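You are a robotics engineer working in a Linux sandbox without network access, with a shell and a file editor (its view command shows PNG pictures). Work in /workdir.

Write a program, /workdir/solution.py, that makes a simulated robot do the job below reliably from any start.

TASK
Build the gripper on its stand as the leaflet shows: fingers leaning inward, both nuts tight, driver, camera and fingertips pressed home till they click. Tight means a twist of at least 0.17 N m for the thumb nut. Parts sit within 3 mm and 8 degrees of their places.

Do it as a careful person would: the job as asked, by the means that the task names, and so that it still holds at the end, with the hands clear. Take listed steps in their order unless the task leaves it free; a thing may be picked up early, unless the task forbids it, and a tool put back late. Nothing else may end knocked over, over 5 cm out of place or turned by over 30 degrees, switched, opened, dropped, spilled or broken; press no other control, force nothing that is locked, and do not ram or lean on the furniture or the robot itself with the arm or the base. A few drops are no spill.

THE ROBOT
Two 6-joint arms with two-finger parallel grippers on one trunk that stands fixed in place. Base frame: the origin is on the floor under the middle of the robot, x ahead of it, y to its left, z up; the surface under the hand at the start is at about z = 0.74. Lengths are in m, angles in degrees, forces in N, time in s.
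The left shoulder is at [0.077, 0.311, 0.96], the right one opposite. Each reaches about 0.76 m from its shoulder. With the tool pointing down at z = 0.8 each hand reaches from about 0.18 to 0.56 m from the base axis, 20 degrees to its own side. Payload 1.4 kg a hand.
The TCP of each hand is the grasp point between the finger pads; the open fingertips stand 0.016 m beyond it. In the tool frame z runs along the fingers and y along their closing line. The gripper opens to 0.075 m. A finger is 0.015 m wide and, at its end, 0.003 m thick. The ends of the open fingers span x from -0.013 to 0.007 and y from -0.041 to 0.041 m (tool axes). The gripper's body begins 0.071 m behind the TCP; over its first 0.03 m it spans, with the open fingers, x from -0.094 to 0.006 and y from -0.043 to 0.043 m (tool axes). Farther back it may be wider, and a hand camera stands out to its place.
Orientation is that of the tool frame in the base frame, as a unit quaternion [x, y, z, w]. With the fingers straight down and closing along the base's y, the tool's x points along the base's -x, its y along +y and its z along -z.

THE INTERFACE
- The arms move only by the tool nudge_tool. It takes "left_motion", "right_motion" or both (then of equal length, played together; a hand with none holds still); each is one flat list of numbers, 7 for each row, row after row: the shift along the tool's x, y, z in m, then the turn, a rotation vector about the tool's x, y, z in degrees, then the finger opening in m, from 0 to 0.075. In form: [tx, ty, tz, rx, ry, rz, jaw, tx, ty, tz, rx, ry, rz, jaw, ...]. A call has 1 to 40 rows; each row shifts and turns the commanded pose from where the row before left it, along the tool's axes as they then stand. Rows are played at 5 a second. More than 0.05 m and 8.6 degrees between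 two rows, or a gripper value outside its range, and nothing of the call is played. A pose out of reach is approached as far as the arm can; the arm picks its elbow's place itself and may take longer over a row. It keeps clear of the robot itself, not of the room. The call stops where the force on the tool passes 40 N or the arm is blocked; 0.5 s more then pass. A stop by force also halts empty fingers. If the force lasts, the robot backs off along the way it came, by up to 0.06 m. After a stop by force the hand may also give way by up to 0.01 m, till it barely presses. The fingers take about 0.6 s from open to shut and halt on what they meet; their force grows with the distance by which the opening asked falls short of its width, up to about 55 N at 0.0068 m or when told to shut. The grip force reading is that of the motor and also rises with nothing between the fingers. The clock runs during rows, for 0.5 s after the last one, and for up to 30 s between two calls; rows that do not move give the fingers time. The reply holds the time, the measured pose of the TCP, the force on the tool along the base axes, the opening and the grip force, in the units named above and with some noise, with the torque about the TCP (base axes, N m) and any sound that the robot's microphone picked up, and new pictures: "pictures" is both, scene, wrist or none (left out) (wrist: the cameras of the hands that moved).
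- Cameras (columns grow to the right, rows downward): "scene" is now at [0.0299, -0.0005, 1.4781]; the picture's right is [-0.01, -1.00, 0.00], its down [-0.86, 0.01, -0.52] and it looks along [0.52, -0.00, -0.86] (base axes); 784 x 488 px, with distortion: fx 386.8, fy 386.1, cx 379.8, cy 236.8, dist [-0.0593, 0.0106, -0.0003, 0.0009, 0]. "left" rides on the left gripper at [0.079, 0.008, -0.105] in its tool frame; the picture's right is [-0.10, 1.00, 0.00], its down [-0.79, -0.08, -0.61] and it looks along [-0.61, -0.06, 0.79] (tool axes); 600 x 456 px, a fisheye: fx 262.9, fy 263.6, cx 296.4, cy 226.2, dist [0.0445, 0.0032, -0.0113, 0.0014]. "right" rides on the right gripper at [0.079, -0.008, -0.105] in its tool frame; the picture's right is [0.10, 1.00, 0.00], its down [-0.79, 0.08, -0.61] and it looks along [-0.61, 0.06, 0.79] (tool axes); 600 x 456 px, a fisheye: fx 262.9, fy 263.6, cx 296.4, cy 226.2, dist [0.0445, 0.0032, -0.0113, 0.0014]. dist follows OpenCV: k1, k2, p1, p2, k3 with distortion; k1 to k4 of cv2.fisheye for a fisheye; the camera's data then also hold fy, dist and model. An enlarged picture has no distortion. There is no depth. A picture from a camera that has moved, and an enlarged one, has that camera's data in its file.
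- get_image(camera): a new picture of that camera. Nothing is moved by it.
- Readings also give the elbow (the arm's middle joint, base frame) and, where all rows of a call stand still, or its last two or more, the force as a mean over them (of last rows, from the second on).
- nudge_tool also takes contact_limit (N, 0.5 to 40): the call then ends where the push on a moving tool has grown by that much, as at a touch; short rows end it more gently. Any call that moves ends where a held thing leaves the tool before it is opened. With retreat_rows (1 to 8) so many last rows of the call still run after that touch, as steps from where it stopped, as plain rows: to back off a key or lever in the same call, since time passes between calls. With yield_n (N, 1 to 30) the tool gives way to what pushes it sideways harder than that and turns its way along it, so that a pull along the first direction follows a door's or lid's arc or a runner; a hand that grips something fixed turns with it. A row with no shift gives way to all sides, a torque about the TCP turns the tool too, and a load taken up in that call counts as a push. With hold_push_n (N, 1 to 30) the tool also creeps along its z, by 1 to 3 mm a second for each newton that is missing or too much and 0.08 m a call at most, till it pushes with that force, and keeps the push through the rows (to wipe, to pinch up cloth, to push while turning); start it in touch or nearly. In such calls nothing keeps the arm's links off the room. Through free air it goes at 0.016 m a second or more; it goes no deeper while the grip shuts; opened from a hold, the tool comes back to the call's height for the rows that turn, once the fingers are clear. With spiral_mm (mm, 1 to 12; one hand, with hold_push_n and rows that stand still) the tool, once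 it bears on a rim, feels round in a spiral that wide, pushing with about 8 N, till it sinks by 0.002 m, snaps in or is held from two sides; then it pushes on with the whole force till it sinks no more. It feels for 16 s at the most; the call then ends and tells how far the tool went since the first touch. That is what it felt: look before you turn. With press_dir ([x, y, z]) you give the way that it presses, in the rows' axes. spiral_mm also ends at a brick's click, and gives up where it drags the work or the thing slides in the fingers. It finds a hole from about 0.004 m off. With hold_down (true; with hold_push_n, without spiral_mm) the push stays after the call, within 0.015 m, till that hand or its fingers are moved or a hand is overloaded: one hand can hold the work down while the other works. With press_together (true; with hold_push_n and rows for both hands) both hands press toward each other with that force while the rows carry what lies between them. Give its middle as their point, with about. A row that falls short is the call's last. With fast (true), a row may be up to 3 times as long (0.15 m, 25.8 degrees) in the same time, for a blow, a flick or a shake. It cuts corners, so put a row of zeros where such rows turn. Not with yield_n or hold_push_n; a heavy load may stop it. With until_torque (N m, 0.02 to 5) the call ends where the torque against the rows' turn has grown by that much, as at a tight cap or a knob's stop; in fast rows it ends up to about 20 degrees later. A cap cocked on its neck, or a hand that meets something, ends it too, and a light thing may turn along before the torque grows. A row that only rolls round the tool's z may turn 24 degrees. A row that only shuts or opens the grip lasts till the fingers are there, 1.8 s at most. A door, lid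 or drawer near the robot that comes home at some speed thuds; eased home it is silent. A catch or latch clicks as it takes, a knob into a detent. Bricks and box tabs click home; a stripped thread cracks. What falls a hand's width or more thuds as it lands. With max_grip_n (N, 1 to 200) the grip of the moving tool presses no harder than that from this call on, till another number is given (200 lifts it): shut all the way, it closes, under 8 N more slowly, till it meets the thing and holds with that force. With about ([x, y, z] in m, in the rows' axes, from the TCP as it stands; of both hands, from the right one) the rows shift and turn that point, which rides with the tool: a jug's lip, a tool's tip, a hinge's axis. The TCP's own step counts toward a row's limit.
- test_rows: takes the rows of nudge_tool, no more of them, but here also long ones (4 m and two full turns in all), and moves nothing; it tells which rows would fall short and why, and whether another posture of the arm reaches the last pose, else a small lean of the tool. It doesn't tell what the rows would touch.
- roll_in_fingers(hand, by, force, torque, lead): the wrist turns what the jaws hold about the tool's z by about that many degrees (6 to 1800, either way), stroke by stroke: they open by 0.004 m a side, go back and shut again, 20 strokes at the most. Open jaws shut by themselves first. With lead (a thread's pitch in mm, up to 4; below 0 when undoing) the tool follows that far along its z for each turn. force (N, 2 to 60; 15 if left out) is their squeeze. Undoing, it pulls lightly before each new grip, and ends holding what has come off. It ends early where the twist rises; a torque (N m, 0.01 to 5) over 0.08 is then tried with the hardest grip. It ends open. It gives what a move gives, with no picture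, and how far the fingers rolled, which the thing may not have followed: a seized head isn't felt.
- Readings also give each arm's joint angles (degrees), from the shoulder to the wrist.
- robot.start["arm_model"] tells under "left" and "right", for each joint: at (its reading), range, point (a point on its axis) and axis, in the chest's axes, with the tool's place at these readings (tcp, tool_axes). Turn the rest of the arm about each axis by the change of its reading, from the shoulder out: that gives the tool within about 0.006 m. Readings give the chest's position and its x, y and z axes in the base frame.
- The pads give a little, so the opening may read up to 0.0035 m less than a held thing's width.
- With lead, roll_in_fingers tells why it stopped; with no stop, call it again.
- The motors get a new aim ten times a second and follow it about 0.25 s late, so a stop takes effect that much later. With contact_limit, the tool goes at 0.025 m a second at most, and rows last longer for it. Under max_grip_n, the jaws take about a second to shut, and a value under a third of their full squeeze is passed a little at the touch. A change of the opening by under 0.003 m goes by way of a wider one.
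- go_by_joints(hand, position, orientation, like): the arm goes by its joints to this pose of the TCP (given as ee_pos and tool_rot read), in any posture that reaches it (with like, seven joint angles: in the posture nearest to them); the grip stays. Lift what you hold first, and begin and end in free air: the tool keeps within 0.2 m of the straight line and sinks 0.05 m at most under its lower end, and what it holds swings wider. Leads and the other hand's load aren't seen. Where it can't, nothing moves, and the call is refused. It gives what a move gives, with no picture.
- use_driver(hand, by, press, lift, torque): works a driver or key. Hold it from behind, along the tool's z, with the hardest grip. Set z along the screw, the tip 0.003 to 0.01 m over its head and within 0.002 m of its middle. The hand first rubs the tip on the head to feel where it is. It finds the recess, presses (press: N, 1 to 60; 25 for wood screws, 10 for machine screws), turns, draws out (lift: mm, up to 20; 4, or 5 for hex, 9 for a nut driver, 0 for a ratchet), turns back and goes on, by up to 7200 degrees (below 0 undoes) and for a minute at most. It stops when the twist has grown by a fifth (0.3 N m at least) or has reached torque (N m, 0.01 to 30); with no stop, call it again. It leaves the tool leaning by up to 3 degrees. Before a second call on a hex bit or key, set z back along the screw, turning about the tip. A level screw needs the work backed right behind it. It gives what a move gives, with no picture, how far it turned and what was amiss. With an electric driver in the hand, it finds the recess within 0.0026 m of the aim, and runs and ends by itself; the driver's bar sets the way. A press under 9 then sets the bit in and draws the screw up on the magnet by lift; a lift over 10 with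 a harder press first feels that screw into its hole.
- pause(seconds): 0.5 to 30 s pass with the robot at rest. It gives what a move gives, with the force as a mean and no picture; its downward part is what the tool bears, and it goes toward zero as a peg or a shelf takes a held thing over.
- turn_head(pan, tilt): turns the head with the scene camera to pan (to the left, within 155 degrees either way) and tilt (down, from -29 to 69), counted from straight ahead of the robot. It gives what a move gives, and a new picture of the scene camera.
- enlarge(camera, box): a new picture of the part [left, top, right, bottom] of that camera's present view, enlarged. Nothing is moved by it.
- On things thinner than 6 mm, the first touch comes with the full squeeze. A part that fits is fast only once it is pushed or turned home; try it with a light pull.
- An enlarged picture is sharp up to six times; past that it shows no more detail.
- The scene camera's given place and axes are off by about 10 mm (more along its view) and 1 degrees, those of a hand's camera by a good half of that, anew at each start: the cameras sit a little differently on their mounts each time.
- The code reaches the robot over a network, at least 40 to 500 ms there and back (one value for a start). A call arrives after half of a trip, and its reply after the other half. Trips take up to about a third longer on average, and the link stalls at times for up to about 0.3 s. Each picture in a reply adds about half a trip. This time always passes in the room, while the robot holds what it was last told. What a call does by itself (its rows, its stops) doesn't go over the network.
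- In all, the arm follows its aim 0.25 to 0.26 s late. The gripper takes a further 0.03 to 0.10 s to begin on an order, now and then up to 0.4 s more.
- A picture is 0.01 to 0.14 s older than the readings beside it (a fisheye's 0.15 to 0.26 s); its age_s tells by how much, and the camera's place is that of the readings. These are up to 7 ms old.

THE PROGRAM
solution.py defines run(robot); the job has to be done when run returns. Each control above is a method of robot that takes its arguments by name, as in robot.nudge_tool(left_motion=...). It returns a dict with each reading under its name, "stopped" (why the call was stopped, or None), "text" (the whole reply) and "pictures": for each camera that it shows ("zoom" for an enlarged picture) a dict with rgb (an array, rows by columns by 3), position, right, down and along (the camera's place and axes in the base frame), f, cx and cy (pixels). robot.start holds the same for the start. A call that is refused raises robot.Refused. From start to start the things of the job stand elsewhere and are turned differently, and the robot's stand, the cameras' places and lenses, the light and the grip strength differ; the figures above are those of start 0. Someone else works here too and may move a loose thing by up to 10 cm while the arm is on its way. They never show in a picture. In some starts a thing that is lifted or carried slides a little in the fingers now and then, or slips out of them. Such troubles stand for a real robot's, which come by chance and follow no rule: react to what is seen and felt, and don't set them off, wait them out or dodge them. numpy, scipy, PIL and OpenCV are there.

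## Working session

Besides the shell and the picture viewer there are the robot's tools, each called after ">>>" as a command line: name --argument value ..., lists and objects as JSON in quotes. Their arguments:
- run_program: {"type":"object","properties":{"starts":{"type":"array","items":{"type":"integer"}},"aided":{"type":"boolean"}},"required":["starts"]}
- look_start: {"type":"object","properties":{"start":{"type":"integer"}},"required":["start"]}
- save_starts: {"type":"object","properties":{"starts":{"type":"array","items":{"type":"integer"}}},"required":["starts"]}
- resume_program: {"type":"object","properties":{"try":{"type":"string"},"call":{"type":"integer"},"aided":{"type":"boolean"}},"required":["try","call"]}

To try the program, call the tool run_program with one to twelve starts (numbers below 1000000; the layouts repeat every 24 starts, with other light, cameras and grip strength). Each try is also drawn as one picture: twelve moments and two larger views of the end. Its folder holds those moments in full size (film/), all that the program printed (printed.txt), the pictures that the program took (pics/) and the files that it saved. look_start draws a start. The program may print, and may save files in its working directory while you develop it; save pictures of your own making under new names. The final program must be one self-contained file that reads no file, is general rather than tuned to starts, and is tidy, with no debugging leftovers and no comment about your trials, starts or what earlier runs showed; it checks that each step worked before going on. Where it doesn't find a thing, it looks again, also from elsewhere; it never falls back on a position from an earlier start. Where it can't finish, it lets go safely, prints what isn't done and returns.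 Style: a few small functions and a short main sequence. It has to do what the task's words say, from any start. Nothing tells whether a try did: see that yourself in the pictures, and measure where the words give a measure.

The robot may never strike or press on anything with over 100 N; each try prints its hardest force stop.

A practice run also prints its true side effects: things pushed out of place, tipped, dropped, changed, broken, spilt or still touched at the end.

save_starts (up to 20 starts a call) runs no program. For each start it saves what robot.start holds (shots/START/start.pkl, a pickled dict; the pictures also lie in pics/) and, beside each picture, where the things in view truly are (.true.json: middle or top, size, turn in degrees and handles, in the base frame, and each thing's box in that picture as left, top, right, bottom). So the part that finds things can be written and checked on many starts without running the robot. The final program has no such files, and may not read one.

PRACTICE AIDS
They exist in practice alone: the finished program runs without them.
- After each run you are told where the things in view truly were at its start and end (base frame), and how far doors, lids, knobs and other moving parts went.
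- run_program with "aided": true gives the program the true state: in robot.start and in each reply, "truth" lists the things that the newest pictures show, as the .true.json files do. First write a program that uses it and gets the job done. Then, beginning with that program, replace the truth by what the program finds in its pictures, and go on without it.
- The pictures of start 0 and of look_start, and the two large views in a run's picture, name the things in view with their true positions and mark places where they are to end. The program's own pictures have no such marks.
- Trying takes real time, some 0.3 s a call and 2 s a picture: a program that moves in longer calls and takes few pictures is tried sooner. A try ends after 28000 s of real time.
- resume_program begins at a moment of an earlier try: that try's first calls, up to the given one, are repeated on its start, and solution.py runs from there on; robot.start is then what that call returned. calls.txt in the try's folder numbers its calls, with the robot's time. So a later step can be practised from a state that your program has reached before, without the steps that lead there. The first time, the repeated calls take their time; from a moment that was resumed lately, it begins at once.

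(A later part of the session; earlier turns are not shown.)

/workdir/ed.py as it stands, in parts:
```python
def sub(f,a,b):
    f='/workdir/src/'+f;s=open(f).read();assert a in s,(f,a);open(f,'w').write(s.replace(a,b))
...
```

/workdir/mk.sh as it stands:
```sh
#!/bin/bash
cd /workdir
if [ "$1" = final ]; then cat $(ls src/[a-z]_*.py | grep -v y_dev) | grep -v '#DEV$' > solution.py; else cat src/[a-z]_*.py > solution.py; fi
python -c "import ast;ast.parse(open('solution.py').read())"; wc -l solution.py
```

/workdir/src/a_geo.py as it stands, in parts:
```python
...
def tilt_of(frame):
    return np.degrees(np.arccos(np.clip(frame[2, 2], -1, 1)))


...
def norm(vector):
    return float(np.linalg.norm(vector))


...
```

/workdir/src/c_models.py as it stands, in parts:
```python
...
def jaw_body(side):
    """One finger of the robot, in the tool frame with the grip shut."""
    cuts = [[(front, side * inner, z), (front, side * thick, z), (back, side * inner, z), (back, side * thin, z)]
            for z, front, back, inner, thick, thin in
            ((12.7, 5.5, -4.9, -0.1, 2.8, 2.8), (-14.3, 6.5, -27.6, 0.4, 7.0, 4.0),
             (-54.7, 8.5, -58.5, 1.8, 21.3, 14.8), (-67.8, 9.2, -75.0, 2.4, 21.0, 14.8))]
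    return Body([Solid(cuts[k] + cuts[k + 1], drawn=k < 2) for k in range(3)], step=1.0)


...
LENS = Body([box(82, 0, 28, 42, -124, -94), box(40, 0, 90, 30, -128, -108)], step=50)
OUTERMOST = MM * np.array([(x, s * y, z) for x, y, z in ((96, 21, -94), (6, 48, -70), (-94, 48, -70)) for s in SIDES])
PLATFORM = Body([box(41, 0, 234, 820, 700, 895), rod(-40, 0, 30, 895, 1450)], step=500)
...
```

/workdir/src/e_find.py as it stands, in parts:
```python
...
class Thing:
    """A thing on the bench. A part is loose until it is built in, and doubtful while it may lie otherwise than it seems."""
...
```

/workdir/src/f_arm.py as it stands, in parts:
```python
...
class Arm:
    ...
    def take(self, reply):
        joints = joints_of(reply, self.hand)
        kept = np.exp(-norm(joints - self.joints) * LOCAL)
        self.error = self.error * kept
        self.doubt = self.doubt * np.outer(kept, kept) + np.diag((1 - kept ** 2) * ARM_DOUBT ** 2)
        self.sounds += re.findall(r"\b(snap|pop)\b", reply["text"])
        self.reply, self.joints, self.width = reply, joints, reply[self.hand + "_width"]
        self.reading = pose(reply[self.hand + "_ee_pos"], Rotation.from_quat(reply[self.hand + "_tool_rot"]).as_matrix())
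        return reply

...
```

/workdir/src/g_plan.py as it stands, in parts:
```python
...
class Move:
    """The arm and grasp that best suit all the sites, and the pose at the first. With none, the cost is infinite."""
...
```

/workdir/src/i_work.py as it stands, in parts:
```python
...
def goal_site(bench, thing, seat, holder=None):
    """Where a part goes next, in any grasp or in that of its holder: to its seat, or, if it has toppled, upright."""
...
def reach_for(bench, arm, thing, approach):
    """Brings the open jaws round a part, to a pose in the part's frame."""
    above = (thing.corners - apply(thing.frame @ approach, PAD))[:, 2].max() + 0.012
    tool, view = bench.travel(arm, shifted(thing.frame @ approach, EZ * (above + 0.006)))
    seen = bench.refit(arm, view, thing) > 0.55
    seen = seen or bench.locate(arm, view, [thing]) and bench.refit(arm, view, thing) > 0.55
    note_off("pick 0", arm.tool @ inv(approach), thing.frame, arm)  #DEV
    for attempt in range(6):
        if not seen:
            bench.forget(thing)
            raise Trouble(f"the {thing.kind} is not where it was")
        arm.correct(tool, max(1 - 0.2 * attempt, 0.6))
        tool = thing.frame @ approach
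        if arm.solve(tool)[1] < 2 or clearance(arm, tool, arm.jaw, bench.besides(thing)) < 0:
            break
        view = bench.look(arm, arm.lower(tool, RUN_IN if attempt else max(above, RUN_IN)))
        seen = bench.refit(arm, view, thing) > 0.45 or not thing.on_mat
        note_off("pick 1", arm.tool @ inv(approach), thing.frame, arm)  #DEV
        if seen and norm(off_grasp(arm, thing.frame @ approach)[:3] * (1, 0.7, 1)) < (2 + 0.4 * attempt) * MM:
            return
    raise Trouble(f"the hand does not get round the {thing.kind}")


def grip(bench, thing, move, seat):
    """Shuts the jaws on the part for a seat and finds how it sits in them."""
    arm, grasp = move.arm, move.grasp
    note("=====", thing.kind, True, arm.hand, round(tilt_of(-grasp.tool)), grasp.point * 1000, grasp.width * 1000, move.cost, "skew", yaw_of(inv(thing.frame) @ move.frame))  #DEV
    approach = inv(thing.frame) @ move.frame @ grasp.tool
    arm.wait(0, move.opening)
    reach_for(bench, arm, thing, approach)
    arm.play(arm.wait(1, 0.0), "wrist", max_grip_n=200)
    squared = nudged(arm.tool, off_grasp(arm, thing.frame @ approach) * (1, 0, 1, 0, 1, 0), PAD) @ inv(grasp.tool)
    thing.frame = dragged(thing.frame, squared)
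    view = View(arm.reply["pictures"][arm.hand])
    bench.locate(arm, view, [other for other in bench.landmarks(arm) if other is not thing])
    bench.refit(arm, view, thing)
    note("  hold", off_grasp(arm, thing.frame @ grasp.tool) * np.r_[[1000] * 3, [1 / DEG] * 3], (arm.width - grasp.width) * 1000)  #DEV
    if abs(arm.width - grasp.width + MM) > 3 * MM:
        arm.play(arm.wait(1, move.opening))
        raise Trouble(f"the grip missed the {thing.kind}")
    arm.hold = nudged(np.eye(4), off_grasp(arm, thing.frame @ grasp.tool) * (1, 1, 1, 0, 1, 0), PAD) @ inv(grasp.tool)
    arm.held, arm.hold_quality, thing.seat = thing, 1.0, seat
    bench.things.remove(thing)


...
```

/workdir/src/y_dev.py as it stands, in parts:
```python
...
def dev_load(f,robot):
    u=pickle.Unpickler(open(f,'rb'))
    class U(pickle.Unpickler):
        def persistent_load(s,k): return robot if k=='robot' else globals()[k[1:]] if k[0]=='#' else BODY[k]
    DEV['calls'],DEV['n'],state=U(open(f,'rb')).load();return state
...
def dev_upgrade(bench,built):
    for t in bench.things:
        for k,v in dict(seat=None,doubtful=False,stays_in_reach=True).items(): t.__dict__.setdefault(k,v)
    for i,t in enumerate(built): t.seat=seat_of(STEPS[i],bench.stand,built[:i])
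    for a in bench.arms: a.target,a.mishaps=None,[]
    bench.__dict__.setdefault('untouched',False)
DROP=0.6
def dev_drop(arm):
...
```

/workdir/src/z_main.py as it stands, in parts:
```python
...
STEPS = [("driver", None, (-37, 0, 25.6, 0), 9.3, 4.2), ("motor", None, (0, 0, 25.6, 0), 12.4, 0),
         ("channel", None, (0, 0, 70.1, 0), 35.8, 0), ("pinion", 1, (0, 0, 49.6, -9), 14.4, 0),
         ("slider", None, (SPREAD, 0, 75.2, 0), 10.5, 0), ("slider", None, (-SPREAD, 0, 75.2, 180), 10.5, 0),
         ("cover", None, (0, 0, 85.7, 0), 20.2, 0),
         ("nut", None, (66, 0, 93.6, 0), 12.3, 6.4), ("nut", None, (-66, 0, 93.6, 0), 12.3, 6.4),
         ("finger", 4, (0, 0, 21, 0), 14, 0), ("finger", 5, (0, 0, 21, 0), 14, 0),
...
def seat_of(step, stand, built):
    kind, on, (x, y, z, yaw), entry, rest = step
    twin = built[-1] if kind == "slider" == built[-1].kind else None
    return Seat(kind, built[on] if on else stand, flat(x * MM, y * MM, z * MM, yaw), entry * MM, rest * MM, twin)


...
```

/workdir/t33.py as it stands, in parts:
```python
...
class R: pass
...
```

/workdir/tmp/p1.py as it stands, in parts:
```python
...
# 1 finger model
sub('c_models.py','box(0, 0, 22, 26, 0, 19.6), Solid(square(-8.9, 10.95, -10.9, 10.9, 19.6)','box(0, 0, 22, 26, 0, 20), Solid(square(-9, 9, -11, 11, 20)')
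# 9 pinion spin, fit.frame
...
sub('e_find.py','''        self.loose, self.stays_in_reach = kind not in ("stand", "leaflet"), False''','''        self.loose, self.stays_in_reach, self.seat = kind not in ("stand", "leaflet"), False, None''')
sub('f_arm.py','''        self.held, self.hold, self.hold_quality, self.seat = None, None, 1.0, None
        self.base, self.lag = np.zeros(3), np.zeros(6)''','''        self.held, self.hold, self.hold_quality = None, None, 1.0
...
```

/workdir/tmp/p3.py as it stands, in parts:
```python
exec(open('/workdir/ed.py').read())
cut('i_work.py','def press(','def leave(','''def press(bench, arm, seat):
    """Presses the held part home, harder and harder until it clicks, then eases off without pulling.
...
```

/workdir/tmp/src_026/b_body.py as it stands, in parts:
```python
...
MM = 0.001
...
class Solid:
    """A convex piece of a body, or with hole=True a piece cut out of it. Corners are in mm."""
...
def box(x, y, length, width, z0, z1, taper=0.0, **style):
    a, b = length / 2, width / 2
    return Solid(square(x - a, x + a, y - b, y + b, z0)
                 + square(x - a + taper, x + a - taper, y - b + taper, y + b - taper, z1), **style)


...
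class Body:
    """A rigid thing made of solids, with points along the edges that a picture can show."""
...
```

```bash
cd /workdir && cat ed.py; cat t33.py | head -30; cat t35.py; ls runs | awk -F_ '{print $1}' | sort | uniq -c | tail -12; ls runs/028*/ck_* | head -20
```

```text
def sub(f,a,b):
    f='/workdir/src/'+f;s=open(f).read();assert a in s,(f,a);open(f,'w').write(s.replace(a,b))
def cut(f,a,b,new):
    f='/workdir/src/'+f;s=open(f).read();i=s.index(a);j=s.index(b,i) if b else len(s);open(f,'w').write(s[:i]+new+s[j:])
exec(open('lib.py').read());exec(open('src/z_main.py').read())
class R: pass
def heads(run):
    out=[]
    for f in sorted(glob.glob(f'runs/{run}/pics/*_zoom.json'),key=lambda f:int(f.split('/')[-1].split('_')[0])):
        j=json.load(open(f))
        if j['position'][2]>1.3: out.append(f[:-5]+'.png')
    return out
if __name__=='__main__':
  data=[]
  for run,ck,k in (('026_start55','11',-4),('026_start55','14',-3)):
    bench,built=dev_load(glob.glob(f'runs/{run}/ck_{ck}_*')[0],R());v=View(loadpic(heads(run)[k]))
    fixed=[t for t in bench.things if t.kind!='leaflet' and not t.loose and t.kind not in MOVABLE];cam=v.told@bench.head_error
    f=Fit([v],lambda x:[scene_of(fixed,nudged(cam,x))+scene_of(bench.riders(),cam,False)],[.005]*3+[.3*DEG]*3,6,15);cam=nudged(cam,f.x);print(f.quality)
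    data.append((bench,v,cam))
  def test(kind,body,doubt):
    return np.array([best_of(fit_part(v,body,lambda x:inv(cam)@nudged(t.frame,x),scene_of(b.besides(t),cam,False),doubt,0,(s*MM,0,0,0,0,0)) for s in (-1.5,0,1.5)).quality for b,v,cam in data for t in b.things if t.kind==kind])
  for x0,x1,z,y in ((-8.9,10.95,19.6,10.9),(-8.9,10,19.6,10.9),(-9,9,19.6,11),(-9,9,20,11),(-10,10,19.6,11),(-9.5,9.5,19.6,11),(-8,9,19.6,11),(-9,8.5,19.6,11)):
    print(x0,x1,z,y,test('finger',Body([box(0, 0, 22, 26, 0, z), Solid(square(x0, x1, -y, y, z) + square(-19, -5, -10, 10, 54)),box(-12, 0, 8, 14, 54, 66), box(-12, 0, 8, 14, 66, 67.5, 1)]),MOVED_IN_SEAT))
  for c,l in ((36.5,30.9),(36.5,30),(36.5,29.4),(36,30),(37,30),(36.5,31.8)):
    print(c,l,test('cover',Body([box(0, 0, 150, 56, 0, 7.9), *(box(s * c, 0, l, 17.4, 0, 7.9, hole=True) for s in SIDES),*(rod(x, 0, r, 0, 7.9, hole=True) for x, r in ((-66, 3.4), (0, 7.2), (66, 3.4)))]),PLAY_IN_SEAT))
exec(open('t33.py').read().split("if __name__")[0])
def hull(side,tip,mid,zb):
    cuts=[[(f,0,z),(f,side*th,z),(b,0,z),(b,side*tn,z)] for z,f,b,th,tn in ((12.7,5.5,tip,2.8,2.8),(-14.3,6.5,mid,7,4),(zb,8.5,-94,21.3,14.8),(-67.8,9.2,-94,21,14.8))]
    return Body([Solid(cuts[k]+cuts[k+1]) for k in range(3)],step=1.0)
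def gap(J,tool,w,things):
    g=.05
    for jaw,s in zip(J,SIDES):
        f=tool@pose(EY*s*w/2);g=min(g,apply(f,jaw.corners)[:,2].min()-TABLE_Z)
        for t in things: g=jaw.gap(apply(inv(f)@t.frame,t.body.probes),t.body.gap(apply(inv(t.frame)@f,jaw.probes),g))
    return round(g*1000,1)
H=[[Body(j.filled+[box(-47,s*(y0+y1)/2,94,y1-y0,-68,-55.5)],step=1.) for j,s in zip(JAWS,SIDES)] for y0,y1 in ((0,15),(0,10),(-5,5))]
def case(run,call,skip):
    F=pickle.load(open(f'runs/{run}/fix.pkl','rb'));L=[l for l in open(f'runs/{run}/out.txt') if '] fix ' in l]
    i=[k for k,l in enumerate(L) if int(l.split()[0][1:])==call][0];f=F[i];tool=f['cam']@inv(f['mount'])
    cks=sorted((int(c.split('_')[-1][:-4]),c) for c in glob.glob(f'runs/{run}/ck_*'));b,built=dev_load([c for n,c in cks if n<=call][-1],R())
    raw=[l for l in open(f'runs/{run}/raw.txt') if 'nudge' in l[:16] and int(l.split()[0])<=call][-1];g=lambda k:eval(re.search(f['hand']+'_'+k+r': ([^|]*) \|',raw)[1])
    th=[t for t in b.things if not(t.kind==skip and t.loose)]
    Fv,Tv=(tool[:3,:3].T@np.array(g(k)) for k in('ft_force','wrist_torque'))
    print(run,call,round(tilt_of(-tool)),[gap(J,tool,g('width'),th) for J in H],'F',Fv.round(),'r',(np.cross(Fv,Tv)/(Fv@Fv)*1000).round())
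for c in (('029_start14',704,'fingertip'),('029_start14',602,'finger'),('029_start14',601,'finger'),('029_start16',635,'camera'),('029_start16',633,'camera'),('029_start29',517,'fingertip')): case(*c)
for d in sorted(glob.glob('runs/02[78]*')):
    L=open(d+'/out.txt').read().split('===== camera')
    if len(L)>1:
        P=re.findall(r'\[(\d+) \d+s\] put [23]',L[-1]);print(L[-1][:32],end=' ');case(d[5:],int(P[-1]),'camera')
      2 018
      4 019
      2 020
      1 021
      1 022
      4 023
      4 024
      4 025
      4 026
      4 027
      7 028
     10 029
runs/028_start14/ck_0_22.pkl
runs/028_start14/ck_10_563.pkl
runs/028_start14/ck_11_595.pkl
runs/028_start14/ck_12_630.pkl
runs/028_start14/ck_1_53.pkl
runs/028_start14/ck_2_71.pkl
runs/028_start14/ck_3_109.pkl
runs/028_start14/ck_4_129.pkl
runs/028_start14/ck_5_151.pkl
runs/028_start14/ck_6_174.pkl
runs/028_start14/ck_7_199.pkl
runs/028_start14/ck_8_372.pkl
runs/028_start14/ck_9_502.pkl
runs/028_start15/ck_0_20.pkl
runs/028_start15/ck_10_509.pkl
runs/028_start15/ck_11_532.pkl
runs/028_start15/ck_12_558.pkl
runs/028_start15/ck_13_642.pkl
runs/028_start15/ck_14_665.pkl
runs/028_start15/ck_1_39.pkl
```

```bash
cd /workdir && cat src/e_find.py; sed -n 1,128p src/a_geo.py | head -60
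```

```text
# ---------------------------------------------------------------- finding things on the mat

DEG = np.radians(1)
CELL = 2.5 * MM
GROUND = np.dstack(np.broadcast_arrays(np.arange(-0.1, 1, CELL)[:, None], np.arange(-1, 1, CELL), TABLE_Z))

# Against the mat: lightness, red less green and blue less green (logarithms), and the patch's area in mm2.
LOOKS = {"stand": (-0.2, 0.23, 0.1, 23000), "channel": (0.16, 0.24, 0.11, 8400), "cover": (-0.6, 0.2, 0.1, 8000),
         "slider": (-0.38, -0.16, 0.43, 2000), "camera": (-0.44, 0.65, 0.04, 2000),
         "fingertip": (-0.22, 0.5, -0.31, 1000), "nut": (-0.3, 0.3, -0.37, 770), "pinion": (-0.55, 0.24, -0.36, 670),
         "finger": (0.17, 0.21, 0.07, 1460), "motor": (-0.2, 0.21, 0.03, 1050), "driver": (-0.65, -0.27, -0.16, 650)}


def cells_of(points):
    return ((points - GROUND[0, 0])[:, :2] / CELL).round().astype(np.int32)


class Thing:
    """A thing on the bench. A part is loose until it is built in, and doubtful while it may lie otherwise than it seems."""

    def __init__(self, kind, frame, doubtful=False):
        self.kind, self.body, self.frame, self.doubtful = kind, BODY[kind], frame, doubtful
        self.loose, self.stays_in_reach, self.seat = kind not in ("stand", "leaflet"), False, None

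    @property
    def middle(self):
        return apply(self.frame, self.body.middle)

    @property
    def corners(self):
        return apply(self.frame, self.body.corners)

    @property
    def on_mat(self):
        return self.corners[:, 2].min() < TABLE_Z + 0.005

    @property
    def toppled(self):
        return self.on_mat and tilt_of(self.frame) > 20


def scene_of(things, camera, traced=True):
    back = inv(camera)
    return [(thing.body, back @ thing.frame, traced) for thing in things]


class TopView:
    """A picture laid flat on the table, as colours relative to the mat."""

    def __init__(self, view, camera):
        self.view, self.camera = view, camera
        points = apply(inv(camera), GROUND)
        self.pixels = view.project(points)
        seen = view.shows(self.pixels) & (points[..., 2] > 0)
        tone = cv2.GaussianBlur(np.log(sample(view.rgb, self.pixels).astype(np.float32) + 12), (0, 0), 0.6)
        hue = tone[..., ::2] - tone[..., 1:2]
        green = seen & (hue[..., 0] < -0.15) & (hue[..., 1] < 0.12) & (np.hypot(*GROUND.T[:2]).T < 0.7)
        self.mat = seen & (np.linalg.norm(hue - (np.median(hue[green], 0) if green.any() else 9), axis=2) < 0.1)
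        weight = cv2.erode(self.mat.astype(np.uint8), np.ones((5, 5)))
        tone -= cv2.blur(tone * weight[..., None], (51, 51)) / (cv2.blur(1.0 * weight, (51, 51))[..., None] + 1e-6)
        self.colour = np.dstack([tone.mean(2), tone[..., ::2] - tone[..., 1:2]])
        self.inside = np.zeros_like(weight)
        wide = cv2.findNonZero(cv2.morphologyEx(weight, cv2.MORPH_OPEN, np.ones((9, 9))))
        if wide is not None:
            cv2.fillConvexPoly(self.inside, cv2.convexHull(wide), 1)
        self.inside = seen & (self.inside > 0)

    def spots(self, kind, known):
        """Where the middle of such a part may be, the likeliest first, leaving out the known scene."""
        *colour, area = LOOKS[kind]
        way = unit(np.array(colour[1:]))
        along, across = self.colour[..., 1:] @ way, self.colour[..., 1:] @ (way[1], -way[0])
        taken = sample(cv2.dilate(self.view.cover(known), np.ones((3, 3))), self.pixels) > 0
        mask = (self.inside & ~taken & (along > 0.13) & (abs(across) < 0.05 + 0.35 * along)).astype(np.float32)
        size = 0.45 * np.sqrt(area) * MM / CELL
        near = cv2.GaussianBlur(mask, (0, 0), size)
        peak = near - cv2.GaussianBlur(near, (0, 0), 1.7 * size)
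        tops = np.argwhere((peak > 0.1) & (peak == cv2.dilate(peak, np.ones((int(2 * size) * 2 + 1,) * 2))))
        mean = cv2.GaussianBlur(self.colour * mask[..., None], (0, 0), size)
        found, eye = [], self.camera[:3, 3]
        height = BODY[kind].middle[2] * (1.25 if kind == "motor" else 0.7)  # The motor's sides mirror the mat.
        for at in map(tuple, tops):
            odd = norm([*((mean[at] / near[at] - colour) / (0.2, 0.1, 0.08)), np.log(peak[at] / 0.35) / 0.25])
            found.append((odd, GROUND[at] + (eye - GROUND[at]) * height / (eye[2] - TABLE_Z)))
        return [spot for odd, spot in sorted(found, key=lambda item: item[0]) if odd < 5.5]


def slid(frame, x):
    """The frame shifted by x[:3] and turned by x[3] about the vertical."""
    return pose(frame[:3, 3] + x[:3], rot(EZ * x[3]) @ frame[:3, :3])


def dragged(frame, to):
    """The frame shifted and turned toward another, but only as it can on a level ground."""
    return slid(frame, (*(to - frame)[:2, 3], 0, rotvec(to @ inv(frame))[2]))


def resting(body, turn=np.eye(3)):
    """The pose of a body that is turned so, with its middle over the origin and its lowest corner on the ground."""
    return pose(-np.r_[(turn @ body.middle)[:2], (body.corners @ turn[2]).min()], turn)


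def toppled_rests(kind):
    """The poses other than upright in which a part is likely to come to rest."""
    body, ups = BODY[kind], [EZ]
    cloud = np.random.default_rng(0).uniform(body.corners.min(0), body.corners.max(0), (20000, 3))
    weight, planes = cloud[body.depth(cloud) < 0].mean(0), ConvexHull(body.corners).equations
    heights = -planes @ (*weight, 1)
    for down, height in zip(planes[:, :3], heights):
        steady = (planes @ (*(weight + height * down), 1)).max() < 0.01 * MM and height < 2.6 * heights.min()
        if steady and all(apply(turn, up) @ down > -0.94 for up in ups for turn in symmetries(kind)):
            ups.append(-down)
    return [resting(body, rot(unit(np.cross(up, EZ) + 1e-6 * EX) * np.arccos(max(up[2], -1)))) for up in ups[1:]]


def recognise(view, camera, kind, spot, known, rest=None, yaws=None):
    """The best fit of such a part, lying near the spot, to the picture. Its pose is the fit's frame."""
    body, back = BODY[kind], inv(camera)
    sweep = view.focal[0] / norm(spot - camera[:3, 3]) * (0.006 + 0.3 * body.radius)
    hiding = [(other, frame, False) for other, frame, _ in known]

    def promise(frame):
        scene = [(body, back @ frame, True)]
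        trace = Trace(view, scene)
        return trace.best_shift(scene, sweep)[1] if len(trace.owner) > 20 else -1

    def fitted(frame):
        fit = Fit([view], lambda x: [[(body, back @ slid(frame, x), True)] + hiding],
                  [0.02, 0.02, 0.001, 0.2], max(5, sweep / 4), sweep)
        sight = frame[:3, 3] - camera[:3, 3]
        fit.frame = shifted(slid(frame, fit.x), -sight * fit.x[2] / sight[2])
        return fit

    frames = [flat(*spot[:2], TABLE_Z, yaw) @ (resting(body) if rest is None else rest)
              for yaw in yaws or range(0, PERIOD[kind] or 1, 4 if kind in ("channel", "cover") else 10)]
    return best_of(map(fitted, sorted(frames, key=promise)[-4:]))


def recognise_fallen(view, camera, kind, spot, known):
    """Like recognise, for a part that may have toppled. The cover is the same either way up."""
    fits = [recognise(view, camera, kind, spot, known, rest, range(first, first + 90, 10))
            for rest in toppled_rests(kind) if kind != "cover" for first in range(0, 360, 90)]
    return max([recognise(view, camera, kind, spot, known)] + fits, key=lambda fit: fit.support)


def level(camera, frame):
    """The camera's pose, changed as little as it takes to make a thing that it saw stand flat on the table."""
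    axis = np.cross(frame[:3, 2], EZ)
    turned = pose(camera[:3, 3], rot(axis) @ camera[:3, :3])
    return shifted(turned, EZ * (TABLE_Z - (turned @ inv(camera) @ frame)[2, 3]))
"""Builds the rack-and-pinion gripper on its stand, in the order of the leaflet."""
import re

import cv2
import numpy as np
from scipy.spatial import ConvexHull
from scipy.spatial.transform import Rotation

# ---------------------------------------------------------------- poses

TABLE_Z = 0.74
HANDS = ("left", "right")
EX, EY, EZ = np.eye(3)


def rot(vector):
    """Rotation matrix of a rotation vector in radians."""
    return cv2.Rodrigues(np.asarray(vector, float))[0]


def rotvec(matrix):
    return Rotation.from_matrix(matrix[:3, :3]).as_rotvec()


def pose(position=(0, 0, 0), matrix=np.eye(3)):
    out = np.eye(4)
    out[:3, :3], out[:3, 3] = matrix, position
    return out


def flat(x, y, z, yaw=0.0):
    """An upright pose, its yaw in degrees."""
    return pose((x, y, z), rot(EZ * np.radians(yaw)))


def inv(frame):
    return pose(-frame[:3, :3].T @ frame[:3, 3], frame[:3, :3].T)


def apply(frame, points):
    return np.asarray(points, float) @ frame[:3, :3].T + frame[:3, 3]


def shifted(frame, by):
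    return pose(frame[:3, 3] + by, frame[:3, :3])


def yaw_of(frame):
    return np.degrees(np.arctan2(frame[1, 0] - frame[0, 1], frame[0, 0] + frame[1, 1]))


def tilt_of(frame):
    return np.degrees(np.arccos(np.clip(frame[2, 2], -1, 1)))


def wrap(angle, period=360.0):
    return (angle + period / 2) % period - period / 2


def norm(vector):
```

```bash
cd /workdir && cp -r src tmp/src_029 && cat lib.py | head -20 && cat > t36.py <<'E'
exec(open('t33.py').read().split("if __name__")[0])
import sys
seen={}
for c in sorted(glob.glob('runs/02[3-9]*/ck_0_*')):
    s=int(c.split('/')[1].split('start')[1]);seen[s%24]=c
for s in sorted(seen):
    b,built=dev_load(seen[s],R());dev_upgrade(b,built);planned=[];out=[]
    b.things=[t for t in b.things if not t.loose]
    for step in STEPS:
        seat=seat_of(step,b.stand,planned);th=Thing(seat.kind,seat.frame)
        if seat.kind in ('driver','finger','fingertip','camera','motor') :
            m=Move(goal_site(b,th,seat));out.append(f"{seat.kind[0]}{seat.kind[-1]}:{m.arm.hand[0]}{tilt_of(-m.grasp.tool):.0f}/{m.cost:.1f}")
        th.loose=False;th.seat=seat;planned.append(th);b.things.append(th)
    print(s,' '.join(out),flush=True)
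E
time python t36.py > tmp/before.txt; cat tmp/before.txt
```

```text
import json,os,pickle,sys,time,glob
for _f in sorted(glob.glob('/workdir/src/[a-y]_*.py')): exec(compile(open(_f).read(),_f,'exec'))
np.set_printoptions(precision=2,suppress=True,linewidth=200)
D=np.radians(1)
_s=open('/workdir/pm.py').read();exec(_s[_s.index('def draw'):_s.index('def tool_of')])
def truthpose(t):
    n=t['name'].split()[-1];T=flat(*t['centre'],t['yaw'])@pose(-BODY[n].middle);T[2,3]=t['foot_top_z'][0];return n,T
def loadpic(f):
    j=json.load(open(f[:-4]+'.json'));j['rgb']=cv2.imread(f)[...,::-1];return j
def widefix(view,things,camera,own,n=40,sd=(.02,3)):
    best=None
    for st in np.random.default_rng(1).normal(size=(n,6))*np.linspace(0,1.5,n)[:,None]:
        d=np.r_[[sd[0]]*3,[sd[1]*D]*3];k=view.focal[0]/263
        f=Fit([view],lambda x:[scene_of(things,nudged(camera,x))+own],d*2,12*k,40*min(k,3),st*d)
        if best is None or f.quality>best.quality: best=f
        if best.quality>.62: break
    return best.quality,nudged(camera,best.x)
0 dr:l10/1.0 mr:l26/0.4 fr:l38/2.1 fr:l30/1.6 fp:l38/5.4 fp:l30/3.9 ca:l38/1.9
1 dr:l30/1.4 mr:r18/0.1 fr:r22/0.4 fr:r34/1.0 fp:r22/2.1 fp:r30/3.3 ca:l38/1.9
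2 dr:l18/0.7 mr:l22/0.3 fr:r34/1.1 fr:l30/0.9 fp:r30/3.7 fp:l30/3.3 ca:l38/1.9
3 dr:r18/1.0 mr:r18/0.1 fr:r22/0.3 fr:r30/0.9 fp:r22/1.7 fp:r26/2.4 ca:r38/1.9
4 dr:l10/0.1 mr:l10/0.0 fr:l10/0.0 fr:l10/0.0 fp:l10/0.8 fp:l10/0.8 ca:l34/2.3
5 dr:r0/0.3 mr:r10/0.0 fr:r10/0.0 fr:r18/0.1 fp:r10/0.8 fp:r18/1.2 ca:l38/1.9
6 dr:l30/1.4 mr:r18/0.1 fr:r26/0.6 fr:r34/1.3 fp:r26/2.3 fp:r30/3.8 ca:l38/1.9
7 dr:r10/0.6 mr:r10/0.0 fr:r10/0.0 fr:r22/0.2 fp:r18/1.2 fp:r22/1.7 ca:l38/1.9
8 dr:r22/1.5 mr:r18/0.1 fr:r22/0.4 fr:r34/1.1 fp:r22/2.2 fp:r30/3.3 ca:l38/1.9
9 dr:r0/0.2 mr:r10/0.0 fr:r10/0.0 fr:r10/0.0 fp:r10/0.8 fp:r18/1.2 ca:l38/1.9
10 dr:r10/0.8 mr:r10/0.0 fr:r18/0.1 fr:r26/0.6 fp:r18/1.3 fp:r22/2.1 ca:r38/1.9
11 dr:r34/2.8 mr:r22/0.2 fr:r30/1.4 fr:r34/1.7 fp:r30/3.1 fp:r34/4.2 ca:r38/1.9
12 dr:l30/1.4 mr:r18/0.1 fr:r26/0.6 fr:r34/1.3 fp:r26/2.3 fp:r30/3.6 ca:l38/1.9
13 dr:r0/0.2 mr:r10/0.0 fr:r10/0.0 fr:r10/0.1 fp:r10/0.8 fp:r18/1.2 ca:l38/1.9
14 dr:l10/0.2 mr:l18/0.1 fr:l34/1.2 fr:l22/0.5 fp:l30/3.4 fp:l26/2.3 ca:l38/1.9
15 dr:l10/0.2 mr:l18/0.1 fr:l34/1.1 fr:l22/0.4 fp:l30/3.3 fp:l22/2.2 ca:l38/1.9
16 dr:l18/0.7 mr:r22/0.2 fr:r30/0.9 fr:l30/0.8 fp:r30/3.3 fp:l30/3.3 ca:l38/1.9
17 dr:l10/0.1 mr:l10/0.0 fr:l26/0.6 fr:l18/0.2 fp:l22/2.2 fp:l18/1.4 ca:l38/1.9
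18 dr:r30/3.1 mr:r22/0.4 fr:r30/1.5 fr:r34/1.9 fp:r30/3.6 fp:r34/4.9 ca:r38/1.9
19 dr:r18/1.0 mr:r10/0.1 fr:r18/0.3 fr:r30/0.8 fp:r22/1.6 fp:r26/2.3 ca:r38/1.9
20 dr:l18/0.9 mr:r22/0.2 fr:r30/0.8 fr:l34/1.1 fp:r30/3.2 fp:l30/3.8 ca:l38/1.9
21 dr:l10/0.1 mr:l10/0.0 fr:l18/0.2 fr:l10/0.0 fp:l22/1.7 fp:l18/1.2 ca:l38/1.9
22 dr:l26/1.3 mr:r18/0.1 fr:r22/0.4 fr:r34/1.1 fp:r22/2.1 fp:r30/3.2 ca:l38/1.9
23 dr:l10/0.1 mr:l18/0.1 fr:r18/0.1 fr:l18/0.2 fp:r22/1.8 fp:l22/2.1 ca:l38/1.9
real	0m45.949s
user	0m45.714s
sys	0m0.351s
```

```bash
cd /workdir && python - <<'E'
exec(open('ed.py').read())
sub('c_models.py','''    return Body([Solid(cuts[k] + cuts[k + 1], drawn=k < 2) for k in range(3)], step=1.0)''',
'''    plate = box(-47, side * 8.5, 94, 17, -68, -55.5, drawn=False)
    return Body([Solid(cuts[k] + cuts[k + 1], drawn=k < 2) for k in range(3)] + [plate], step=1.0)''')
sub('c_models.py','((96, 21, -94), (6, 48, -70), (-94, 48, -70))','((96, 21, -94), (6, 48, -70), (-94, 45, -58))')
E
time python t36.py > tmp/after.txt; diff tmp/before.txt tmp/after.txt | grep '^>'
```

```text
> 0 dr:l10/1.0 mr:l26/0.4 fr:l38/2.1 fr:l30/1.6 fp:l38/5.1 fp:l30/3.6 ca:l42/2.3
> 1 dr:l30/1.4 mr:r18/0.1 fr:r22/0.4 fr:r34/1.0 fp:r22/1.8 fp:r30/2.9 ca:l42/2.3
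> 2 dr:l18/0.7 mr:l22/0.3 fr:r34/1.1 fr:l30/0.9 fp:r30/3.4 fp:l30/3.0 ca:l42/2.3
> 3 dr:r18/1.0 mr:r18/0.1 fr:r22/0.3 fr:r30/0.9 fp:r22/1.4 fp:r26/2.1 ca:r42/2.3
> 4 dr:l10/0.1 mr:l10/0.0 fr:l10/0.0 fr:l10/0.0 fp:l10/0.7 fp:l10/0.7 ca:l42/4.1
> 5 dr:r0/0.3 mr:r10/0.0 fr:r10/0.0 fr:r18/0.1 fp:r10/0.7 fp:r18/1.0 ca:l42/2.3
> 6 dr:l30/1.4 mr:r18/0.1 fr:r26/0.6 fr:r34/1.3 fp:r26/2.1 fp:r30/3.5 ca:l42/2.3
> 7 dr:r10/0.6 mr:r10/0.0 fr:r10/0.0 fr:r22/0.2 fp:r18/1.0 fp:r22/1.5 ca:l42/2.3
> 8 dr:r22/1.5 mr:r18/0.1 fr:r22/0.4 fr:r34/1.1 fp:r22/1.9 fp:r30/3.0 ca:l42/2.3
> 9 dr:r0/0.2 mr:r10/0.0 fr:r10/0.0 fr:r10/0.0 fp:r10/0.7 fp:r18/1.0 ca:l42/2.3
> 10 dr:r10/0.8 mr:r10/0.0 fr:r18/0.1 fr:r26/0.6 fp:r18/1.2 fp:r22/1.8 ca:l42/2.3
> 11 dr:r34/2.8 mr:r22/0.2 fr:r30/1.4 fr:r34/1.7 fp:r30/2.8 fp:r34/3.8 ca:r42/2.3
> 12 dr:l30/1.4 mr:r18/0.1 fr:r26/0.6 fr:r34/1.3 fp:r26/2.0 fp:r30/3.3 ca:l42/2.3
> 13 dr:r0/0.2 mr:r10/0.0 fr:r10/0.0 fr:r10/0.1 fp:r10/0.7 fp:r18/1.0 ca:l42/2.3
> 14 dr:l10/0.2 mr:l18/0.1 fr:l34/1.2 fr:l22/0.5 fp:l30/3.1 fp:l26/2.0 ca:l42/2.3
> 15 dr:l10/0.2 mr:l18/0.1 fr:l34/1.1 fr:l22/0.4 fp:l30/3.0 fp:l26/2.0 ca:l42/2.3
> 16 dr:l18/0.7 mr:r22/0.2 fr:r30/0.9 fr:l30/0.8 fp:r30/3.0 fp:l30/3.0 ca:l42/2.3
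> 17 dr:l10/0.1 mr:l10/0.0 fr:l26/0.6 fr:l18/0.2 fp:l22/2.0 fp:l18/1.2 ca:l42/2.3
> 18 dr:r30/3.1 mr:r22/0.4 fr:r30/1.5 fr:r34/1.9 fp:r30/3.3 fp:r34/4.5 ca:r42/2.3
> 19 dr:r18/1.0 mr:r10/0.1 fr:r18/0.3 fr:r30/0.8 fp:r22/1.4 fp:r26/2.0 ca:l42/2.3
> 20 dr:l18/0.9 mr:r22/0.2 fr:r30/0.8 fr:l34/1.1 fp:r30/2.8 fp:l30/3.5 ca:l42/2.3
> 21 dr:l10/0.1 mr:l10/0.0 fr:l18/0.2 fr:l10/0.0 fp:l22/1.4 fp:l18/1.0 ca:l42/2.3
> 22 dr:l26/1.3 mr:r18/0.1 fr:r22/0.4 fr:r34/1.1 fp:r22/1.9 fp:r30/2.9 ca:l42/2.3
> 23 dr:l10/0.1 mr:l18/0.1 fr:r18/0.1 fr:l18/0.2 fp:r22/1.6 fp:l22/1.8 ca:l42/2.3
real	1m13.067s
user	1m12.403s
sys	0m0.237s
```

```bash
cd /workdir && cat > t37.py <<'E'
import glob,re,numpy as np
rows=[]
for d in sorted(glob.glob('runs/02[5-9]*')):
    k=0
    for l in open(d+'/out.txt'):
        if 'pick 0' in l: k=0; F0=np.array(re.findall(r'\[([^\]]*)\]',l)[4].split(),float)
        if 'pick 1' in l:
            v=[np.array(x.split(),float) for x in re.findall(r'\[([^\]]*)\]',l)[1:]];k+=1
            rows.append((d[5:],l.split()[0][1:],k,v[0][2],v[3][2],v[3][2]-F0[2],np.linalg.norm(v[3]),np.linalg.norm(v[3]-F0)))
a=np.array([r[2:] for r in rows]);print(len(a),np.percentile(a[:,2],[1,50,90,99]),np.percentile(a[:,3],[1,50,90,99]),np.percentile(a[:,5],[1,50,90,99]))
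for r in rows:
    if r[4]>9 or r[7]>14 or (r[3]>3.5 and r[2]>1): print(r[:3],np.round(r[3:],1))
E
python t37.py
```

```text
761 [-0.18  2.5   5.8  29.34] [-2.26  0.4   3.6  26.68] [ 0.45383998  3.27108545 11.196428   28.050677  ]
('025_start44', '107', 1) [-1.7 12.3  9.2 13.  10.2]
('025_start44', '108', 2) [-1.9 12.   8.9 12.7  9.7]
('025_start44', '190', 1) [ 0.6 12.2  9.9 14.  11.6]
('025_start44', '191', 2) [ 0.4 16.2 13.9 16.8 14.4]
('025_start59', '197', 1) [ 1.3 16.7 14.6 17.9 15.7]
('025_start59', '213', 1) [-1.8 10.4  8.3 10.5  9. ]
('025_start59', '343', 1) [-1.4  9.8  7.2 10.3  7.2]
('026_start49', '234', 1) [0.9 9.2 6.2 9.3 6.3]
('026_start49', '610', 2) [-0.9 -0.9 -2.5  8.2 14.2]
('026_start53', '24', 1) [-3.8  2.   2.  10.4 15.1]
('027_start12', '164', 1) [-0.2 10.4  8.6 10.7  8.7]
('027_start12', '165', 2) [-0.1 11.7  9.9 12.6 11. ]
('027_start57', '65', 1) [-1.  23.7 20.2 27.5 24.9]
('027_start57', '66', 2) [-1.2 27.9 24.4 30.5 27.5]
('028_start16', '64', 1) [-1.5  9.2  7.   9.5  7.1]
('028_start16', '105', 2) [ 1.6 10.7  6.4 12.5  7.9]
('028_start16', '617', 1) [ 2.4 -2.2 -4.4  3.6 14.1]
('028_start16', '618', 2) [ 5.3  1.1 -1.1  4.2 14.8]
('028_start19', '231', 1) [ 0.2  9.9  8.6 10.7  9.9]
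('028_start19', '232', 2) [ 0.2  9.9  8.6 10.   8.9]
('028_start19', '687', 1) [ 4.1 -0.9 -3.1  8.8 19.6]
('028_start19', '698', 1) [ 6.4 -0.3 -1.9  9.2 19.6]
('029_start14', '578', 2) [ 0.7 10.1  7.9 10.5  8. ]
('029_start14', '601', 1) [14.4 24.6 22.6 25.3 23.5]
('029_start14', '602', 2) [ 6.5 32.9 30.9 34.6 32.8]
('029_start14', '612', 2) [ 1.7  9.8  7.1 10.3  8.2]
('029_start14', '702', 1) [ 4.8 12.5  9.4 13.8 10.2]
('029_start14', '703', 2) [ 5.8 23.9 20.8 31.3 26.5]
('029_start14', '704', 3) [ 5.7 30.5 27.4 35.2 30.9]
('029_start14', '705', 4) [ 5.7 32.  28.9 37.4 33.2]
('029_start16', '65', 1) [-1.3 11.9  9.4 12.1  9.7]
('029_start16', '95', 2) [ 1.8  9.3  6.2 10.7  7.4]
('029_start16', '633', 1) [ 7.9 15.5 12.8 16.8 13.1]
('029_start16', '634', 2) [ 6.3 25.3 22.6 26.5 23.7]
('029_start16', '635', 3) [ 7.2 29.3 26.6 30.4 27.5]
('029_start16', '636', 4) [ 7.2 30.5 27.8 31.5 28.7]
('029_start16', '645', 1) [ 6.8 12.6 10.2 13.2 10.2]
('029_start16', '646', 2) [ 5.9 22.2 19.8 22.5 20. ]
('029_start16', '647', 3) [ 7.3 28.6 26.2 30.3 27.2]
('029_start16', '648', 4) [ 6.4 29.7 27.3 32.1 28.9]
('029_start19', '188', 1) [0.4 9.3 6.3 9.6 6.8]
('029_start22', '383', 2) [ 9.3  2.7  4.9  3.  14.6]
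('029_start22', '384', 3) [ 3.9  2.6  4.8  2.9 16.3]
('029_start22', '385', 4) [-1.4  3.2  5.4 14.3 28.8]
('029_start22', '643', 2) [-0.2  2.   2.2 12.6 21.7]
('029_start25', '144', 2) [ 6.4  2.4 -0.3  2.9  0.9]
('029_start25', '521', 1) [10.9  2.1  1.  10.1 23.6]
('029_start29', '514', 2) [ 4.3 13.9 12.  15.9 16.3]
('029_start29', '515', 3) [ 4.5 17.5 15.6 17.8 16.3]
('029_start29', '516', 4) [ 4.6 20.4 18.5 21.  20. ]
('029_start29', '517', 5) [ 4.3 24.4 22.5 25.1 23.6]
('029_start29', '518', 6) [ 4.7 27.  25.1 28.  27. ]
('029_start29', '564', 1) [ 4.3  1.7  2.1 12.1 20.2]
('029_start29', '566', 3) [ 1.5  0.8  1.2 10.8 18.8]
('029_start34', '178', 1) [-0.2  9.6  6.1  9.9  6.2]
('029_start39', '121', 1) [ 5.7 10.5  7.9 14.6  9.5]
('029_start39', '122', 2) [ 5.4 17.2 14.6 18.2 14.7]
('029_start39', '123', 3) [ 5.4 22.3 19.7 25.2 20.9]
('029_start39', '124', 4) [ 5.3 27.6 25.  30.7 26.5]
('029_start39', '125', 5) [ 5.2 29.4 26.8 31.6 27.6]
('029_start39', '126', 6) [ 4.9 34.3 31.7 36.1 32.4]
('029_start39', '132', 2) [ 5.3 13.7 11.5 18.  17.1]
('029_start39', '133', 3) [ 5.4 18.2 16.  21.4 20.1]
('029_start39', '134', 4) [ 5.4 22.4 20.2 22.8 20.9]
('029_start39', '135', 5) [ 5.4 28.2 26.  29.  27.1]
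('029_start39', '136', 6) [ 5.3 30.7 28.5 31.8 29.9]
```

```bash
cd /workdir && python - <<'E'
exec(open('ed.py').read())
sub('f_arm.py','''        self.reply, self.joints, self.width = reply, joints, reply[self.hand + "_width"]
''','''        self.reply, self.joints = reply, joints
        self.width, self.force = reply[self.hand + "_width"], reply[self.hand + "_ft_force"]
''')
sub('i_work.py','''< (2 + 0.4 * attempt) * MM:
            return
''','''< (2 + 0.4 * attempt) * MM:
            return
        if arm.force[2] > 15 and (arm.tool - tool)[2, 3] > 3.5 * MM:
            break
''')
sub('i_work.py','''    if abs(arm.width - grasp.width + MM) > 3 * MM:''','''    if not -4 * MM < arm.width - grasp.width < (5.5 if thing.toppled else 2) * MM:''')
E
grep -n "pinion\|TROUBLE" runs/029_start31/out.txt | cut -c1-190 | sed -n 1,60p
```

```text
14:[16 11s] search scene pinion [571.67 155.83 747.7 ] 0.90 0.00
160:[104 222s] ===== pinion True left 22 [ 0. 0. 18.5] 13.10 3.64 skew 0.00
162:[105 258s] refit pinion [-0.01 -0.02 -0. ] 0.02 0.50 0.77 60.60
165:[106 261s] refit pinion [ 0.08 0.01 -0. ] -0.08 0.56 0.80 73.05
168:[107 264s] refit pinion [ 0.02 -0.02 -0. ] 0.09 0.53 0.81 76.80
171:[108 265s] refit pinion [-0.26 -0.07 -0. ] 0.90 0.60 0.73 55.80
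173:[109 267s] ! DROP pinion
174:[110 271s] ! moved pinion 63 to [647. 164.] tilt 112
175:[110 271s] TROUBLE the pinion slipped out of the fingers
176:[115 281s] search scene pinion [633.49 155.84 747.7 ] 0.45 109.87
177:[116 281s] search scene pinion [626.07 477.39 747.7 ] 0.35 109.87
178:[117 281s] search scene pinion [635.96 378.45 747.7 ] 0.26 109.87
179:[119 288s] search scene pinion [633.49 155.84 747.7 ] 0.45 109.87
180:[120 288s] search scene pinion [626.07 479.87 747.7 ] 0.31 109.87
181:[121 288s] search scene pinion [635.96 378.45 747.7 ] 0.31 109.87
182:[123 295s] search scene pinion [633.31 156.35 747.7 ] 0.47 109.87
183:[124 295s] search scene pinion [623.41 487.79 747.7 ] 0.26 109.87
184:[125 295s] search scene pinion [625.89 448.22 747.7 ] 0.35 109.87
185:[127 303s] search scene pinion [633.38 155.33 747.7 ] 0.41 109.87
186:[128 303s] search scene pinion [625.95 484.3 747.7 ] 0.24 180.00
187:[129 303s] search scene pinion [635.85 377.94 747.7 ] 0.22 109.87
191:[135 318s] search right pinion [635.92 160.69 747.7 ] 0.75 109.87
194:[138 331s] ! identify pinion 0.32 [637.58 153.52 749.48] [-0.76 0.55 -0.34] ([0.647, 0.164, 0.75], 112)
195:[138 331s] TROUBLE no pinion is in sight and within reach
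196:[142 345s] search scene pinion [633.49 155.84 747.7 ] 0.43 109.87
197:[143 345s] search scene pinion [626.07 479.87 747.7 ] 0.30 109.87
198:[144 345s] search scene pinion [635.97 378.45 747.7 ] 0.29 109.87
199:[146 352s] search scene pinion [633.49 155.84 747.7 ] 0.46 109.87
200:[147 352s] search scene pinion [626.07 479.87 747.7 ] 0.30 109.87
201:[148 352s] search scene pinion [635.97 378.45 747.7 ] 0.29 109.87
202:[150 359s] search scene pinion [633.3 156.35 747.7 ] 0.45 109.87
203:[151 359s] search scene pinion [623.41 487.79 747.7 ] 0.28 109.87
204:[152 359s] search scene pinion [625.88 448.21 747.7 ] 0.31 109.87
205:[154 366s] search scene pinion [633.38 155.33 747.7 ] 0.43 109.87
206:[155 366s] search scene pinion [625.96 484.31 747.7 ] 0.29 180.00
207:[156 366s] search scene pinion [635.85 377.95 747.7 ] 0.21 109.87
211:[162 381s] search right pinion [635.87 160.76 747.7 ] 0.59 109.87
212:[163 381s] search right pinion [779.92 370.74 747.7 ] 0.62 0.00
213:[164 387s] TROUBLE no pinion is in sight and within reach
214:[165 415s] TROUBLE no pinion is in sight and within reach
215:[166 441s] TROUBLE no pinion is in sight and within reach
216:[167 467s] TROUBLE no pinion is in sight and within reach
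217:[168 494s] TROUBLE no pinion is in sight and within reach
218:[169 520s] TROUBLE no pinion is in sight and within reach
219:[169 520s] NOT DONE no pinion is in sight and within reach
```

```bash
cd /workdir && sed -i 's/^DROP=0.6/DROP=0/' src/y_dev.py && ./mk.sh
```

```text
2190 solution.py
```

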